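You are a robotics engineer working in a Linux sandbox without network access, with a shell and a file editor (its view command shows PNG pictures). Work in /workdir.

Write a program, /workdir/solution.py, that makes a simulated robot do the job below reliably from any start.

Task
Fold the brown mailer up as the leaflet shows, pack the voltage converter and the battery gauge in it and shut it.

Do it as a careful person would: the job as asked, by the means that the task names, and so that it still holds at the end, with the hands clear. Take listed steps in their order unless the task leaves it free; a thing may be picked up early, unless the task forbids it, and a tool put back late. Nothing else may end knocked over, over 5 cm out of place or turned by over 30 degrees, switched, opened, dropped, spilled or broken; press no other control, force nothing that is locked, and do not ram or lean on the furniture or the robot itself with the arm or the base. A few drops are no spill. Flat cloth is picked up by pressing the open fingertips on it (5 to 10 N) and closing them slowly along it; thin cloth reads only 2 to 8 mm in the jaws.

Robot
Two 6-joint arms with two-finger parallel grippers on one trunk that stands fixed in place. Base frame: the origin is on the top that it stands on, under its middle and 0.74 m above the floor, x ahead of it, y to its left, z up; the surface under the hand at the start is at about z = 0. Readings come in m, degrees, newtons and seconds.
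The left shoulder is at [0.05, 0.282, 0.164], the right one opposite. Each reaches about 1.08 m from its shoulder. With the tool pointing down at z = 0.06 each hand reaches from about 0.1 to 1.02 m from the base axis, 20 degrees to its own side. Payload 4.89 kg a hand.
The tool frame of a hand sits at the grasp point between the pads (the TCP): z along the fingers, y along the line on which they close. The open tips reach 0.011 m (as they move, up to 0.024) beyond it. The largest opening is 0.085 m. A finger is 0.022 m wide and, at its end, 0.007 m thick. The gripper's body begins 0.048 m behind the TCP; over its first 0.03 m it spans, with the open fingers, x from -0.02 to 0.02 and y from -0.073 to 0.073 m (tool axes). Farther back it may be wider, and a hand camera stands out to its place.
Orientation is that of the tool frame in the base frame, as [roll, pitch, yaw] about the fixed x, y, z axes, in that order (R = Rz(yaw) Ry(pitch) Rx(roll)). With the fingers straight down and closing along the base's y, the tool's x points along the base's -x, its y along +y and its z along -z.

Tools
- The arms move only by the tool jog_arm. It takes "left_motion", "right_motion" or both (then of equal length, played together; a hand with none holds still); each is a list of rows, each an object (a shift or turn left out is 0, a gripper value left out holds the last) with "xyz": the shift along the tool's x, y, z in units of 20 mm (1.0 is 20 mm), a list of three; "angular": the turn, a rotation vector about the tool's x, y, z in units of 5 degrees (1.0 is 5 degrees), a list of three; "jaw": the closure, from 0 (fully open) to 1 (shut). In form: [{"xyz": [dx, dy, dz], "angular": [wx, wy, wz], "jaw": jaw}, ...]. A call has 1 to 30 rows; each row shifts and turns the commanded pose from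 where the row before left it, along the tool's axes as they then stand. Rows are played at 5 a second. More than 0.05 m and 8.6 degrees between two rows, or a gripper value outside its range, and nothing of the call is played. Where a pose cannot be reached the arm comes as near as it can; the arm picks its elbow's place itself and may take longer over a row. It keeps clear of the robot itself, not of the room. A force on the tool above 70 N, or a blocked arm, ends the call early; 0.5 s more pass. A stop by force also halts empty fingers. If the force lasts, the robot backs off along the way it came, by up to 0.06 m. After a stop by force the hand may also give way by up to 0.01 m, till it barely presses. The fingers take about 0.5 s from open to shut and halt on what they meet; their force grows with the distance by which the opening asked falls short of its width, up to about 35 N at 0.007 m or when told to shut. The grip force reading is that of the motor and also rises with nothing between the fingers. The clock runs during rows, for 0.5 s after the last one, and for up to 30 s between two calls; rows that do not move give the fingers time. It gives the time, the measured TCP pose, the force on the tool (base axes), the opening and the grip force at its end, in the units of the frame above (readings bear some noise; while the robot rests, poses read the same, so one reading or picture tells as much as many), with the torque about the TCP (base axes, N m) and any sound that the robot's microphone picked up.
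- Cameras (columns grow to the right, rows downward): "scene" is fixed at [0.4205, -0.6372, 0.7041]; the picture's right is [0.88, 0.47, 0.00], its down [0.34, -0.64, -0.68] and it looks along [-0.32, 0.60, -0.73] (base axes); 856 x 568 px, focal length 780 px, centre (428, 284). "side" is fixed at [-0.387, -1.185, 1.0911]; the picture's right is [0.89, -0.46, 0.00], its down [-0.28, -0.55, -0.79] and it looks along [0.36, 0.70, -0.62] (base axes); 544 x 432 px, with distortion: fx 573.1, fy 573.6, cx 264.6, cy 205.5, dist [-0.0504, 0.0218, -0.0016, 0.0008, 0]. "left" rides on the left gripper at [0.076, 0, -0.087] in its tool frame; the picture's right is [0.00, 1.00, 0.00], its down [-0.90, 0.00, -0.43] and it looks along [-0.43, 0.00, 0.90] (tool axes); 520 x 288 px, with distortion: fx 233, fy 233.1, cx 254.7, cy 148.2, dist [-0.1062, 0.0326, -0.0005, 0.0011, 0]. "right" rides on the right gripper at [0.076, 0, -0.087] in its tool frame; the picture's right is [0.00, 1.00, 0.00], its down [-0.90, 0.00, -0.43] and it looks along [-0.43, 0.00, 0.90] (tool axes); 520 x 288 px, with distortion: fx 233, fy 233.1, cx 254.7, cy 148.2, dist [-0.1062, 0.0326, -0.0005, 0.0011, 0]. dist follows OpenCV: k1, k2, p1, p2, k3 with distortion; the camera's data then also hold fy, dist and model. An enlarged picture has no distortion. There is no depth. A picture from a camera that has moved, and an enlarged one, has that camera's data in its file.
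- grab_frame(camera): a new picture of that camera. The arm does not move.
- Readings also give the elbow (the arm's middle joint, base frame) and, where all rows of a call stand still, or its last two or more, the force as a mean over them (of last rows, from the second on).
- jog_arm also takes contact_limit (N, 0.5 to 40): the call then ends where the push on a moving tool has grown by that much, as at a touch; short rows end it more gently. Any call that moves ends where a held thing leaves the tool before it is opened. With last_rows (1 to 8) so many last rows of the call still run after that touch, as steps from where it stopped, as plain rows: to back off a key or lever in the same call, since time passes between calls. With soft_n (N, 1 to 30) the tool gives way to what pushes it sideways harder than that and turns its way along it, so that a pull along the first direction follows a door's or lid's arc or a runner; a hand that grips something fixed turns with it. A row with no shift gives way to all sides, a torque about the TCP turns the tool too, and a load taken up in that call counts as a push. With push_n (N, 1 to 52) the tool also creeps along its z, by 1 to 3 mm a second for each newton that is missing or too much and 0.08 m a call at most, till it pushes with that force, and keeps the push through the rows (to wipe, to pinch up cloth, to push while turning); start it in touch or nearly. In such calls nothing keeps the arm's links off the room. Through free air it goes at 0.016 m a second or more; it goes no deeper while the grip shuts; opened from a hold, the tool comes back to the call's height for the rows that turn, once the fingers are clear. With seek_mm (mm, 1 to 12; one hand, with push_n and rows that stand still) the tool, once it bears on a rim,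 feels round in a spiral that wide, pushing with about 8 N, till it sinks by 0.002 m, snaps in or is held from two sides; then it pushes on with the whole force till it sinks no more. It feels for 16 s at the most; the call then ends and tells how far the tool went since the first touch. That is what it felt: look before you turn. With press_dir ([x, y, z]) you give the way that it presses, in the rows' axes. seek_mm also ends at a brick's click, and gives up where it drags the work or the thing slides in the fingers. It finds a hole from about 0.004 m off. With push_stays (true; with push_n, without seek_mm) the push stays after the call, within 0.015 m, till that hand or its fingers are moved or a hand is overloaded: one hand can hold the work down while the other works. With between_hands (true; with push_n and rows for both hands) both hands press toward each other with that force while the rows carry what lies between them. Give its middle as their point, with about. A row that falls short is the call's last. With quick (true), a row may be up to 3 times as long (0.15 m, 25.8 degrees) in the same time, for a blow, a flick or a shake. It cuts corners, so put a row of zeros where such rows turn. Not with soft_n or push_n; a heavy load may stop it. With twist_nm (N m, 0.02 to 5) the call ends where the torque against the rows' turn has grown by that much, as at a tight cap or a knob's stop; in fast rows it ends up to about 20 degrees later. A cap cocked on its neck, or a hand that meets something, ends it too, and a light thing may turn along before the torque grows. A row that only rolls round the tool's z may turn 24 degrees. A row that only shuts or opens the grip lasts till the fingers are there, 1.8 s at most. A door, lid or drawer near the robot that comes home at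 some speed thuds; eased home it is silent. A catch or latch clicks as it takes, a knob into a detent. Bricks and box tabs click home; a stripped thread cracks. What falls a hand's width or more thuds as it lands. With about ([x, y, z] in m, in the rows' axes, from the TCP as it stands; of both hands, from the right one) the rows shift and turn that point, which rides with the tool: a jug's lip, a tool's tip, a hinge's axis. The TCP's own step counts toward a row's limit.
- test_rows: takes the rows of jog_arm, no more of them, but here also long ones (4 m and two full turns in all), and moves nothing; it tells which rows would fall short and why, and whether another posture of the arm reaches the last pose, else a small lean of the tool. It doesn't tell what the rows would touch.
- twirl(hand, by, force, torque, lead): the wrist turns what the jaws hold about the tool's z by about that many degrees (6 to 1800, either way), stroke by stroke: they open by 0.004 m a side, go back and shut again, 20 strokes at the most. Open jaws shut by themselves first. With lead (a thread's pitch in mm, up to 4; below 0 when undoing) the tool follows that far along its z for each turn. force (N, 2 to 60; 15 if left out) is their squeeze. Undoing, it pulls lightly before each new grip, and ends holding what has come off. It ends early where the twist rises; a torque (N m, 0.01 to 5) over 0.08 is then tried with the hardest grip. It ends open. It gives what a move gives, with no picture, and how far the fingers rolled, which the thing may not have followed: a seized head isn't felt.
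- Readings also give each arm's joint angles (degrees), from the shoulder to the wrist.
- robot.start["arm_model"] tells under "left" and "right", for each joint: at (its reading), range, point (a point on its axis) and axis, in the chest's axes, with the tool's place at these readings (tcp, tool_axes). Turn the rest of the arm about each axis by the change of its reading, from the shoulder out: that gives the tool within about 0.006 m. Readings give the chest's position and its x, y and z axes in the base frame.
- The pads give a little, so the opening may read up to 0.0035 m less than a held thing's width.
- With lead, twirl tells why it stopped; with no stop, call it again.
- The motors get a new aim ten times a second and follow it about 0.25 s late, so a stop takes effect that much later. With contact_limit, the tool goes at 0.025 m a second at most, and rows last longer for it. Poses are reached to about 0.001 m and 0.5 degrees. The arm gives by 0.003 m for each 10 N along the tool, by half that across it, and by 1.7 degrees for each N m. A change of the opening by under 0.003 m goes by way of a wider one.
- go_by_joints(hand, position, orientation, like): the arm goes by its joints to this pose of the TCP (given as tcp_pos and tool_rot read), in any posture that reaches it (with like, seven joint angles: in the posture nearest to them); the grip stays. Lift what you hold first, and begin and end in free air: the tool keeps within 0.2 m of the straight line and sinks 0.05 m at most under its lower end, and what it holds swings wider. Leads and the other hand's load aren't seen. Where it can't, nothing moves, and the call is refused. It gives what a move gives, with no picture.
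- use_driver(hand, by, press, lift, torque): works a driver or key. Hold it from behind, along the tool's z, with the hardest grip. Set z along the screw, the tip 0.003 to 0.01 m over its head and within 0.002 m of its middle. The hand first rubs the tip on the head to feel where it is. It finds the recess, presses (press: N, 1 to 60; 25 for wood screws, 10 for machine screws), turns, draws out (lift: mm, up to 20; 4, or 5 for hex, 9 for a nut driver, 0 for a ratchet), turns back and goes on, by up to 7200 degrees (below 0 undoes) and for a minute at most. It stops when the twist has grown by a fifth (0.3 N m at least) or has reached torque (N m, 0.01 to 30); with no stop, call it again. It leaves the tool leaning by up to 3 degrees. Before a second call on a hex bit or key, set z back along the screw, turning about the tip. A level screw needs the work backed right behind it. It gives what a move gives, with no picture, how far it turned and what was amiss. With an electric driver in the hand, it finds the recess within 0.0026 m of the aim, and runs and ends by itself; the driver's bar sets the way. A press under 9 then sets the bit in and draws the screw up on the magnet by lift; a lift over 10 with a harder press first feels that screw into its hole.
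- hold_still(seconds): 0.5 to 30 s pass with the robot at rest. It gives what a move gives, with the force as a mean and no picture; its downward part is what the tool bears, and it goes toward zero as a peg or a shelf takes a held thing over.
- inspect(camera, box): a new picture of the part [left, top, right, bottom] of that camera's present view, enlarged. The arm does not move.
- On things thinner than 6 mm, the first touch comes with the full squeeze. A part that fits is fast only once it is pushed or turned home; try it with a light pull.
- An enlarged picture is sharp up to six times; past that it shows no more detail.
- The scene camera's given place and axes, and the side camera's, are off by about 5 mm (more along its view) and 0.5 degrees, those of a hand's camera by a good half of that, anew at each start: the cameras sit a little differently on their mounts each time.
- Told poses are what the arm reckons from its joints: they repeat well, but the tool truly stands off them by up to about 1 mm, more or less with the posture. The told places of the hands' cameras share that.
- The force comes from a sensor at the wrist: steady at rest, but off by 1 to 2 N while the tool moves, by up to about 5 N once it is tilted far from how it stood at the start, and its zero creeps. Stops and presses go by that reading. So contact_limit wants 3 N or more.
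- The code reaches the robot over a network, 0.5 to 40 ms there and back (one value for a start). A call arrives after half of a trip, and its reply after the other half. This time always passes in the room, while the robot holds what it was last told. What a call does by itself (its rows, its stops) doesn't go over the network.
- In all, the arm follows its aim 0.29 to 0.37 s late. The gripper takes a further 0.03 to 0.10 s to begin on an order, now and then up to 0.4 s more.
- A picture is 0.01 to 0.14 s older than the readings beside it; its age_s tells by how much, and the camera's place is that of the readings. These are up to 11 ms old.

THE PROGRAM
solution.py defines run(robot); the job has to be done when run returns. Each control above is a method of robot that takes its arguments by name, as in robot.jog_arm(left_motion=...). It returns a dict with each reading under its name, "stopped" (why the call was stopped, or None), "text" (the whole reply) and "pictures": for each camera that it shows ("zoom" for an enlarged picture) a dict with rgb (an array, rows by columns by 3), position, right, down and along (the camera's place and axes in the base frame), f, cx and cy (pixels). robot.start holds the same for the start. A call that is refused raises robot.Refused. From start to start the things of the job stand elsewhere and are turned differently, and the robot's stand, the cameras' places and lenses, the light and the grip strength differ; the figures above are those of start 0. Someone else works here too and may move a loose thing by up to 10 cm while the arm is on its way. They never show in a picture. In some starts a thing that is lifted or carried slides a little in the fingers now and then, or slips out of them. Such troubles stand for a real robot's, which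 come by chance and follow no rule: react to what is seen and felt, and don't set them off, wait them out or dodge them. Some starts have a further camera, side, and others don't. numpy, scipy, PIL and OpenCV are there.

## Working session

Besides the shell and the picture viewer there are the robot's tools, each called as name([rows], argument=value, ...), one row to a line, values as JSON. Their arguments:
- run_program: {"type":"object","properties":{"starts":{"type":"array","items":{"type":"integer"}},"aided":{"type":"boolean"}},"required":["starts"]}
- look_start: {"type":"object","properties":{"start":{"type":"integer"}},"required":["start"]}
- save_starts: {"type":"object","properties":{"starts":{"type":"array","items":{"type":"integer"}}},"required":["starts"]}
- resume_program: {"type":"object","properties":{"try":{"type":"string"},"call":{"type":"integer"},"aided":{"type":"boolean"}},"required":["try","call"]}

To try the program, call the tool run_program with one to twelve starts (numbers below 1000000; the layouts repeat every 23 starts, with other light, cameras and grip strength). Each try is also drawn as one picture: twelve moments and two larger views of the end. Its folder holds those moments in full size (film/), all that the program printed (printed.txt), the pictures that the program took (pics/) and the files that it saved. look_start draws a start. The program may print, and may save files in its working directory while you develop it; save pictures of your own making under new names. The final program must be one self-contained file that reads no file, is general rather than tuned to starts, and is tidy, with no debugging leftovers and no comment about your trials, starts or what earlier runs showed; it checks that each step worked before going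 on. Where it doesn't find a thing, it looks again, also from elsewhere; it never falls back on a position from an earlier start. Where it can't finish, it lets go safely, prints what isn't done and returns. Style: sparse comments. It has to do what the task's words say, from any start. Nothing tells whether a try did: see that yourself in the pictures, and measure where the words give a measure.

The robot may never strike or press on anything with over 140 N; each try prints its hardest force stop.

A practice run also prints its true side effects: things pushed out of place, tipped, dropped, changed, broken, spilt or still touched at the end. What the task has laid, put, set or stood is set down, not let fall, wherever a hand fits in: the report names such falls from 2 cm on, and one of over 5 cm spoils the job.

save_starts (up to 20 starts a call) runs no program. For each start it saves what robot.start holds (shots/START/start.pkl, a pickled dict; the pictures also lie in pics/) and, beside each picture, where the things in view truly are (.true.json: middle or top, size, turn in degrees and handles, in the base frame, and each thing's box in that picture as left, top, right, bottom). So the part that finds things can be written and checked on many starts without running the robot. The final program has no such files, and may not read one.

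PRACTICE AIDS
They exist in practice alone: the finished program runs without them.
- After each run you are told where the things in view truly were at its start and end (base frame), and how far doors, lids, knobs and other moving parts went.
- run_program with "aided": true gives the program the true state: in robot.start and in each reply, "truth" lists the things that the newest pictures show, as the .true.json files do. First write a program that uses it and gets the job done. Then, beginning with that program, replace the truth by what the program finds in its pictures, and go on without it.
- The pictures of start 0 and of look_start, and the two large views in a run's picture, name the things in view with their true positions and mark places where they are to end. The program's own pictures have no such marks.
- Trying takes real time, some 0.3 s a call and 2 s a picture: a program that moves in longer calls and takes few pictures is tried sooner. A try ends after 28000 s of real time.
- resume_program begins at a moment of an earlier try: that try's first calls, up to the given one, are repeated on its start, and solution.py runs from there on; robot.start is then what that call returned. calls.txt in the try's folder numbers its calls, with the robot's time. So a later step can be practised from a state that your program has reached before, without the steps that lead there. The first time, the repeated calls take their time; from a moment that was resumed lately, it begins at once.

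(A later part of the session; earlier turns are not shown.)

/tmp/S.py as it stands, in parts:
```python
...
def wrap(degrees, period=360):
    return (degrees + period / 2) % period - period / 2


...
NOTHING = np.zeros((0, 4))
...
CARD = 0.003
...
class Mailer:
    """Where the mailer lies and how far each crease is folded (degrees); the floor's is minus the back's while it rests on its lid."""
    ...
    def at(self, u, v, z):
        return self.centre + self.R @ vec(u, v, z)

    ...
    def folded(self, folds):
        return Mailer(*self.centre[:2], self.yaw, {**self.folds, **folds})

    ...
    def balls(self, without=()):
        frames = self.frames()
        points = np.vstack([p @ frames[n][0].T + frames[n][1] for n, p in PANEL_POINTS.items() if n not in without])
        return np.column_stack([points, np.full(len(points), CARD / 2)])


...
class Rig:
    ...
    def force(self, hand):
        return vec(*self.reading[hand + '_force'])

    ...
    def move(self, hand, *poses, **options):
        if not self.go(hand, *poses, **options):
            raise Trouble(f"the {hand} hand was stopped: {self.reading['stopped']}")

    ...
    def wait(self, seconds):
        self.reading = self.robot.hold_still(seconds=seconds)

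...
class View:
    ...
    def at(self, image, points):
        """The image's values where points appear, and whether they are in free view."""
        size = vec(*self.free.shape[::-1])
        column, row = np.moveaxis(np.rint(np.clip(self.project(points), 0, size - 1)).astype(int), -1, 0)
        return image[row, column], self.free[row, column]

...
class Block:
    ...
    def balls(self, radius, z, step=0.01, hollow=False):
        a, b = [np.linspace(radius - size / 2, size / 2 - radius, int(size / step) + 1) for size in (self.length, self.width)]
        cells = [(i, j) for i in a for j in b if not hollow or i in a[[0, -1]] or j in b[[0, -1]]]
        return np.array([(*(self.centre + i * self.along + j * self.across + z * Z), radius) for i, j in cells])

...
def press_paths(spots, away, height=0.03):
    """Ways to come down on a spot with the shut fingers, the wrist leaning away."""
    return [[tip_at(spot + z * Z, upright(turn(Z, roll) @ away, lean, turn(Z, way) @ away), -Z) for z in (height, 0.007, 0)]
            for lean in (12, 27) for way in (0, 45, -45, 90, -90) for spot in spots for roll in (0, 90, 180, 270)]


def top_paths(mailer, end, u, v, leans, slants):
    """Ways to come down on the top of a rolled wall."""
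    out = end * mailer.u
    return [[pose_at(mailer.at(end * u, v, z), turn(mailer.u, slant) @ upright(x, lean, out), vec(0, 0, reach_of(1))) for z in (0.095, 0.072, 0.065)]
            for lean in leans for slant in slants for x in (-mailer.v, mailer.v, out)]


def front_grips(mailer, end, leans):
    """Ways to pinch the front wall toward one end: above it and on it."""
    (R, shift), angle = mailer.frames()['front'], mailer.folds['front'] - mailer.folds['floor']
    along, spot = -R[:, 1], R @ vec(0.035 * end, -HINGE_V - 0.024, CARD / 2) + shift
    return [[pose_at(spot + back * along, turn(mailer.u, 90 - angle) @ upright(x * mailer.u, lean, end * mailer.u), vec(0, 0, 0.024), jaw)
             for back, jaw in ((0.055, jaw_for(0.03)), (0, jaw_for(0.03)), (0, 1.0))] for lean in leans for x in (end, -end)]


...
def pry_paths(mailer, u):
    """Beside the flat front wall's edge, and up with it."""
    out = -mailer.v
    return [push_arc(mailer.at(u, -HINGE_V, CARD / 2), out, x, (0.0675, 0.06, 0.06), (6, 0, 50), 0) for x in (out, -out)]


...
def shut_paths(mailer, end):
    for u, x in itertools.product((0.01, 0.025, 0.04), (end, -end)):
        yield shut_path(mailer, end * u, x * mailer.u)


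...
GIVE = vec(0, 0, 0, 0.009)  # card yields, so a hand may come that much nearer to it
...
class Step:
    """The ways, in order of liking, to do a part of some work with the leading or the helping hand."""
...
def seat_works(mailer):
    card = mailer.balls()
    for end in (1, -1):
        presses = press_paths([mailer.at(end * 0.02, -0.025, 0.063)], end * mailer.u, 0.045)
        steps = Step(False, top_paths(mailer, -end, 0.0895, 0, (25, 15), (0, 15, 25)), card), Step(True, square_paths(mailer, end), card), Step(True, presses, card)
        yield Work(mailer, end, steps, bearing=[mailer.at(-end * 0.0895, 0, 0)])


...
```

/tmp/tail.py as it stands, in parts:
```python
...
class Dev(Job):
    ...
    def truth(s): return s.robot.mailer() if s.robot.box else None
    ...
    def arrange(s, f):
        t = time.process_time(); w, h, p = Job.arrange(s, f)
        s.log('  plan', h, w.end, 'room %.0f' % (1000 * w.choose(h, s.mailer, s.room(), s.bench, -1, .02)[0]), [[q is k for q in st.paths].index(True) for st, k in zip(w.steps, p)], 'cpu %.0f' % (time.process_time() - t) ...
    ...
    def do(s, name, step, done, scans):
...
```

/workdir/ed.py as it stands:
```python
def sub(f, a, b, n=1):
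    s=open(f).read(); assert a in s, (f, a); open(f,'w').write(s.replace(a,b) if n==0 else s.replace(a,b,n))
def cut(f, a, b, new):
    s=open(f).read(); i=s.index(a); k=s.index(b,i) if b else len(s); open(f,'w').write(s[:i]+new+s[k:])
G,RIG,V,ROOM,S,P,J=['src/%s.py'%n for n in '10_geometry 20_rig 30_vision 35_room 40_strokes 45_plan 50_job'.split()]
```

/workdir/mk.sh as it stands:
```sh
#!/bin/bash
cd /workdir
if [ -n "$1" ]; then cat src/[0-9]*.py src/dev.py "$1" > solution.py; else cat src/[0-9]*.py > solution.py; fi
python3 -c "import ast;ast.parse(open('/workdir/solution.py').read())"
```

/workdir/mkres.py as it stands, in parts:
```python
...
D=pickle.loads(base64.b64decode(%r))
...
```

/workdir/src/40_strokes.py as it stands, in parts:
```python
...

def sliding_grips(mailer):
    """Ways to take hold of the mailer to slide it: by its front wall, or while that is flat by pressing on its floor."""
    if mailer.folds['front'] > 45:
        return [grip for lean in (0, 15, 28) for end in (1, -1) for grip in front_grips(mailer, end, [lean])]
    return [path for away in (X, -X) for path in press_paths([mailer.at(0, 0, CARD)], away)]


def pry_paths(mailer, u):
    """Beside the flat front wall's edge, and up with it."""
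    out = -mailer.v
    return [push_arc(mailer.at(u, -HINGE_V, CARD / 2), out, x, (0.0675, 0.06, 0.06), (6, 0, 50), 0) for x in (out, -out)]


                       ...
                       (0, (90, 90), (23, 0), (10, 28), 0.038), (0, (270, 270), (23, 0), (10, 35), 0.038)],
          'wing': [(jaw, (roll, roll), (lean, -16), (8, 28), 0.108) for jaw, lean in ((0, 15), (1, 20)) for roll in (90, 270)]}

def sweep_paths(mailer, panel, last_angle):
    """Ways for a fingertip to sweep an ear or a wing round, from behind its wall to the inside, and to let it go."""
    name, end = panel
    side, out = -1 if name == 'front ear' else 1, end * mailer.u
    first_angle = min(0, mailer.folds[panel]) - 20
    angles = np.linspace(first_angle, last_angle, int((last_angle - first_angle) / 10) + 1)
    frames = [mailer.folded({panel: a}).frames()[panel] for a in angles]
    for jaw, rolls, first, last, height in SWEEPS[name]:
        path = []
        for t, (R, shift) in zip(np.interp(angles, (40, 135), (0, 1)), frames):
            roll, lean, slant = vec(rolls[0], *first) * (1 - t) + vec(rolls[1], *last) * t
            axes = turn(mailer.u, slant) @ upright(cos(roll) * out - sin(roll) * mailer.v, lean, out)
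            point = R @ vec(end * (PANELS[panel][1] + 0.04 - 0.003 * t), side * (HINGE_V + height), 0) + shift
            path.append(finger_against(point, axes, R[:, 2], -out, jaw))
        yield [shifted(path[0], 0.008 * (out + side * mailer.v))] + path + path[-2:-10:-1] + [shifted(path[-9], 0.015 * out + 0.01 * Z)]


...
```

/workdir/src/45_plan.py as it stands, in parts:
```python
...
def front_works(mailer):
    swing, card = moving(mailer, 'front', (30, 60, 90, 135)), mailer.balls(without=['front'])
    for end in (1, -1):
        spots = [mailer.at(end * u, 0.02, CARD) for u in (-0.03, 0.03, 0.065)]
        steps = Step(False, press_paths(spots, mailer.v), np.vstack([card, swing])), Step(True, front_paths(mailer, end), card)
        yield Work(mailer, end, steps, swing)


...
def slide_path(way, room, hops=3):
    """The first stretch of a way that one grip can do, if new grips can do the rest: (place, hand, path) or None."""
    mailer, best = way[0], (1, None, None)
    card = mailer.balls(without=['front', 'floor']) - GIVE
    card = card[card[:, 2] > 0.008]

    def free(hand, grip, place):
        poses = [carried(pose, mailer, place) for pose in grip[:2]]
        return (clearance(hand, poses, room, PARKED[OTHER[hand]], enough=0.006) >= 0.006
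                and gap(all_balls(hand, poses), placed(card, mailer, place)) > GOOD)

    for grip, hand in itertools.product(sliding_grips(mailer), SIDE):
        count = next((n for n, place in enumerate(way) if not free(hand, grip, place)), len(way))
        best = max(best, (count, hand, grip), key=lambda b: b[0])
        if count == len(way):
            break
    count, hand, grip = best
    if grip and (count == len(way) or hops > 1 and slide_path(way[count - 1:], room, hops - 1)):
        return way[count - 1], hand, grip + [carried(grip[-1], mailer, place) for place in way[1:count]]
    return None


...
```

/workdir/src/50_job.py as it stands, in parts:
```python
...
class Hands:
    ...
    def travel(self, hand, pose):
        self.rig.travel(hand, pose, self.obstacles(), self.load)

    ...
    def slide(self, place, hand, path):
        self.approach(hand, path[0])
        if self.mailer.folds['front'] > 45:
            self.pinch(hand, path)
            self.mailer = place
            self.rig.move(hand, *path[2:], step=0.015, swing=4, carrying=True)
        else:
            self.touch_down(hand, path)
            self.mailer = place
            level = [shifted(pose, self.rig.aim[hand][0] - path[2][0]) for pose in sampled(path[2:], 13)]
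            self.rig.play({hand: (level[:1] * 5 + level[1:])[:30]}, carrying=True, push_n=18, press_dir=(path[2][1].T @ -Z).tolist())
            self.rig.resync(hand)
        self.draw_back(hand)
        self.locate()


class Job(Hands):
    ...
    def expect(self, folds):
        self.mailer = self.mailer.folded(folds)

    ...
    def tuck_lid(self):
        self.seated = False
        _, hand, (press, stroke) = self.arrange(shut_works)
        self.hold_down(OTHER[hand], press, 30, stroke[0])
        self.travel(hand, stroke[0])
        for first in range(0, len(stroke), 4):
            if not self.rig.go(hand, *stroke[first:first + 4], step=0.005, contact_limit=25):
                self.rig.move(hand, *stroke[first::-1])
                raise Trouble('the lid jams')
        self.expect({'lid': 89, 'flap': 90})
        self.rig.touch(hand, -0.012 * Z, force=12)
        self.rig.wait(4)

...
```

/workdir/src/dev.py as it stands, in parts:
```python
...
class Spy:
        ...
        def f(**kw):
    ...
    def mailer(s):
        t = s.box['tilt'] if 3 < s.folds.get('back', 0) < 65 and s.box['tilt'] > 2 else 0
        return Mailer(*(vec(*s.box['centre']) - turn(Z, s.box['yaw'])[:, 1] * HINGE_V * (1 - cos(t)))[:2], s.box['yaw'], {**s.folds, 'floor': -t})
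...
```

View /workdir/v.png

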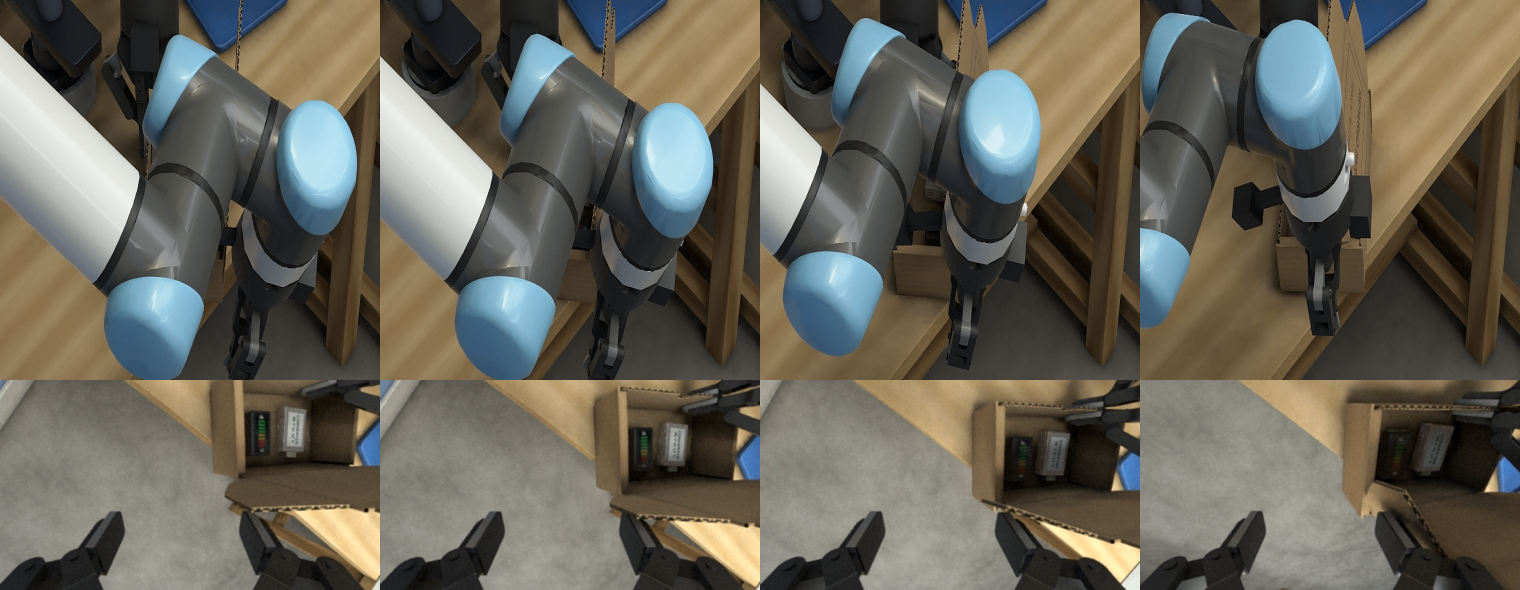

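```bash
cd /workdir; cat > x.py <<'EOF'
from ed import *
sub(S,"(lean, -16), (8, 28), 0.108) for jaw, lean in ((0, 15), (1, 20))","(lean, 0), (8, 28), 0.108) for jaw, lean in ((0, 14), (1, 20))")
sub(S,'''    frames = [mailer.folded({panel: a}).frames()[panel] for a in angles]
''','''    stages = [{panel: a} for a in angles]
    if name == 'wing':
        # The lid gives way to the push, first forward and then back.
        back, lid = mailer.folds['back'], mailer.folds['lid']
        for stage, a in zip(stages, angles):
            stage['back'] = np.interp(a, (0, 30, 100, 160), (back, 91, 91, 86))
            stage['lid'] = np.interp(a, (0, 45, 100, 160), (lid, max(lid, 6), max(lid, 5), lid / 2 - 3))
    frames = [mailer.folded(stage).frames()[panel] for stage in stages]
''')
sub(P,'''    for end in (1, -1):
        steps = [Step(False, top_paths(mailer, -end, 0.0895, 0, (25, 15), (0, 15, 25)), swing),
                 Step(True, shut_paths(mailer, end), mailer.balls(without=['lid', 'flap', ('wing', 1), ('wing', -1)]))]
''','''    for end, seating in zip((1, -1), seat_works(mailer.folded({'lid': 90, 'flap': 90}))):
        steps = [Step(False, top_paths(mailer, -end, 0.0895, 0, (25, 15), (0, 15, 25)), swing),
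                 Step(True, shut_paths(mailer, end), mailer.balls(without=['lid', 'flap', ('wing', 1), ('wing', -1)])), *seating.steps[1:]]
''')
sub(J,"_, hand, (press, stroke) = self.arrange(shut_works)","_, hand, (press, stroke, *_) = self.arrange(shut_works)")
cut(S,'def sliding_grips(','def pry_paths(','''def pinchable(mailer):
    return mailer.folds['front'] > 45 and mailer.folds['lid'] < 66


def sliding_grips(mailer):
    """Ways to take hold of the mailer to slide it: by its front wall, else by pressing on its floor or its shut lid."""
    if pinchable(mailer):
        return [grip for lean in (0, 15, 28) for end in (1, -1) for grip in front_grips(mailer, end, [lean])]
    height = 0.06 * (mailer.folds['lid'] >= 66)
    return [path for away in (X, -X) for path in press_paths([mailer.at(0, 0, CARD + height)], away, 0.03 + height / 4)]


''')
sub(J,"        if self.mailer.folds['front'] > 45:\n            self.pinch","        if pinchable(self.mailer):\n            self.pinch")
sub(P,'''    card = mailer.balls(without=['front', 'floor']) - GIVE
    card = card[card[:, 2] > 0.008]
''','''    card = mailer.balls(without=['front', 'floor']) - GIVE
    card = card[card[:, 2] > 0.008] if pinchable(mailer) else NOTHING
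''')
EOF
python3 x.py; cat > b1.py <<'EOF'
def body(job):
    rig = job.rig; job.packed = {1: 0, 2: 0}
    job.mailer = Mailer(*D['prior'])
    def sweep(hand, panel, path, rest):
        job.travel(hand, path[0]); m = job.mailer
        for k in range(1, len(path) - 9, 3):
            rig.move(hand, *path[k:min(k + 3, len(path) - 9)], step=.01); job.robot.grab_frame(camera=hand)
            t = job.truth(); f = t.folds
            print(k, (rig.force(hand) @ m.R).round(1), 'w %.0f lid %.0f back %.0f' % (f[panel], f['lid'], f['back']), 'dyaw %.0f' % wrap(t.yaw - m.yaw), job.robot.box['tilt'])
        job.expect({panel: rest}); rig.wait(4); rig.move(hand, *path[-9:])
    job.sweep = sweep
    job.do(*job.steps()[-3])
EOF
python3 mkres.py 060_start33 29 b1.py
```

```text
(no output)
```

resume_program(try="060_start33", call=356, aided=true)

```text
start 33: the program ran to its end; ended at 1248 s after 87 calls; force stops 0; side effects: none; picture: runs/063_start33/film.png
truly, at the start (base frame, m): brown mailer middle [0.199, -0.084, 0.002], turned 76.0 degrees; voltage converter middle [0.018, 0.273, 0.012], turned 75.0 degrees; brown mailer inside top [0.195, -0.083, 0.003], turned 76.0 degrees; battery gauge middle [0.229, 0.236, 0.009], turned -60.0 degrees; brown mailer right front ear middle [0.302, 0.001, 0.002], turned to -0.0 degrees (shut 90.0, open 0.0); brown mailer front wall middle [0.277, -0.104, 0.002], turned to 0.0 degrees (shut 90.0, open 0.0); brown mailer right wall top middle [0.235, 0.062, 0.002], turned to -0.0 degrees (shut 90.0, open 0.0); brown mailer right outer wall middle [0.228, 0.03, 0.002], turned to -0.0 degrees (shut 90.0, open 0.0); brown mailer right inner wall middle [0.243, 0.093, 0.002], turned to -0.0 degrees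 (shut 90.0, open 0.0); brown mailer left front ear middle [0.25, -0.208, 0.002], turned to -0.0 degrees (shut 90.0, open 0.0)
truly, at the end (base frame, m): brown mailer middle [0.242, 0.017, 0.002], turned -80.0 degrees; voltage converter middle [0.243, 0.048, 0.011], turned 5.0 degrees; brown mailer inside top [0.246, 0.018, 0.003], turned -80.0 degrees; battery gauge middle [0.253, -0.008, 0.012], turned -171.0 degrees
truly, parts that move: brown mailer right front ear turns from 90 (shut) to 0 (open) degrees: -0 at the start, -0 to 89.5 on the way, 89.4 at the end; brown mailer front wall turns from 90 (shut) to 0 (open) degrees: 0 at the start, 0 to 91 on the way, 88.8 at the end; brown mailer right wall top turns from 90 (shut) to 0 (open) degrees: -0 at the start, -0 to 82.3 on the way, 82 at the end; brown mailer right outer wall turns from 90 (shut) to 0 (open) degrees: -0 at the start, -0 to 89.6 on the way, 89.5 at the end; brown mailer right inner wall turns from 90 (shut) to 0 (open) degrees: -0 at the start, -0 to 97.3 on the way, 97.3 at the end; brown mailer left front ear turns from 90 (shut) to 0 (open) degrees: -0 at the start, -0 to 89.4 on the way, 89.4 at the end; brown mailer left wall top turns from 90 (shut) to 0 (open) degrees: 82.2 at the start, 81.7 to 82.2 on the way, 81.7 at the end; brown mailer left inner wall turns from 90 (shut) to 0 (open) degrees: 97.1 at the start, 97.1 to 97.6 on the way, 97.6 at the end
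DONE
```

```bash
cd /workdir; r=$(ls -d runs/* | tail -1); cut -c1-130 $r/log.txt
```

```text
[0] t=1065 bending the wings
[0] t=1065   plan right 1 room 19 [0, 0] cpu 0
1 [-1.1  1.4 -0.7] w 1 lid -0 back 87 dyaw -0 0
4 [-0.8  4.  -0.2] w 18 lid 8 back 91 dyaw -1 1
7 [ 0.7  2.5 -0.3] w 60 lid 8 back 91 dyaw -1 2
10 [ 1.7  0.5 -0.5] w 103 lid 8 back 91 dyaw -0 2
13 [ 1.5 -1.6 -1.7] w 127 lid 8 back 91 dyaw 1 1
16 [ 1.1 -2.2 -0.7] w 159 lid -4 back 91 dyaw 1 0
19 [ 0.5 -1.9 -0.7] w 159 lid -4 back 91 dyaw 1 0
[37] t=1138   seen err -0.6 1.2 -0.1  moved -1 1 0 agree 0.43 | true  | est 
[37] t=1138 bending the wings
[37] t=1138   slide right [0.2446 0.0183] 278.91229158155596
[52] t=1178   seen err -1.2 -0.6 0.3  moved -1 1 -0 agree 0.42 | true  | est 
[52] t=1178   plan left -1 room 11 [2, 2] cpu 7
1 [-0.1  0.6  0. ] w 1 lid -0 back 83 dyaw 1 0
4 [-1.6  2.6  0.4] w 16 lid -0 back 91 dyaw 1 1
7 [-1.3  2.4  0.6] w 53 lid -0 back 91 dyaw 1 2
10 [-2.2  1.1  0.7] w 98 lid 4 back 91 dyaw 1 2
13 [-1.3 -0.1 -0.4] w 126 lid -0 back 91 dyaw -0 1
16 [-0.6 -1.4 -0.1] w 161 lid -4 back 91 dyaw -0 0
19 [-0.2 -1.6 -0.2] w 168 lid -4 back 91 dyaw -0 0
[87] t=1248   seen err -1.4 -0.4 -0.3  moved -1 1 -1 agree 0.43 | true  | est 
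[87] t=1248 DONE front=89 back=84 o+=90 t+=82 i+=97 fe+=89 be+=89 w+=92 o-=90 t-=82 i-=98 fe-=89 be-=89 w-=94
```

```bash
cd /workdir; ls; wc -l src/*; cat mk.sh; ls runs | tail -30
```

```text
a.txt
a2.txt
b.txt
b1.py
b2.txt
benches.pkl
crop.py
dbg.py
dbg2.py
dev.py
draw.py
dry.py
e.py
e0.py
ed.py
ev.py
fake.py
lay.py
lay2.py
layouts.pkl
lg.sh
mk.sh
mkbench.py
mkres.py
mont.py
mos.py
old
ov.py
pics
runs
shots
solution.py
src
st.py
start0
t.py
t2.py
t3.py
t4.py
t5.py
t6.py
tr.py
tt.sh
tv.py
tw.py
tw.sh
v.png
v2.png
x.py
   291 src/10_geometry.py
   163 src/20_rig.py
   268 src/30_vision.py
   150 src/35_room.py
   229 src/40_strokes.py
   276 src/45_plan.py
   575 src/50_job.py
    73 src/dev.py
  2025 total
#!/bin/bash
cd /workdir
if [ -n "$1" ]; then cat src/[0-9]*.py src/dev.py "$1" > solution.py; else cat src/[0-9]*.py > solution.py; fi
python3 -c "import ast;ast.parse(open('/workdir/solution.py').read())"
053_start18
053_start19
053_start22
053_start4
053_start7
053_start9
054_start3
055_start1
055_start13
055_start14
055_start2
055_start3
055_start5
055_start6
055_start9
056_start6
057_start1
058_start1
059_start1
060_start23
060_start27
060_start30
060_start31
060_start33
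060_start34
060_start35
060_start39
061_start33
062_start33
063_start33
```

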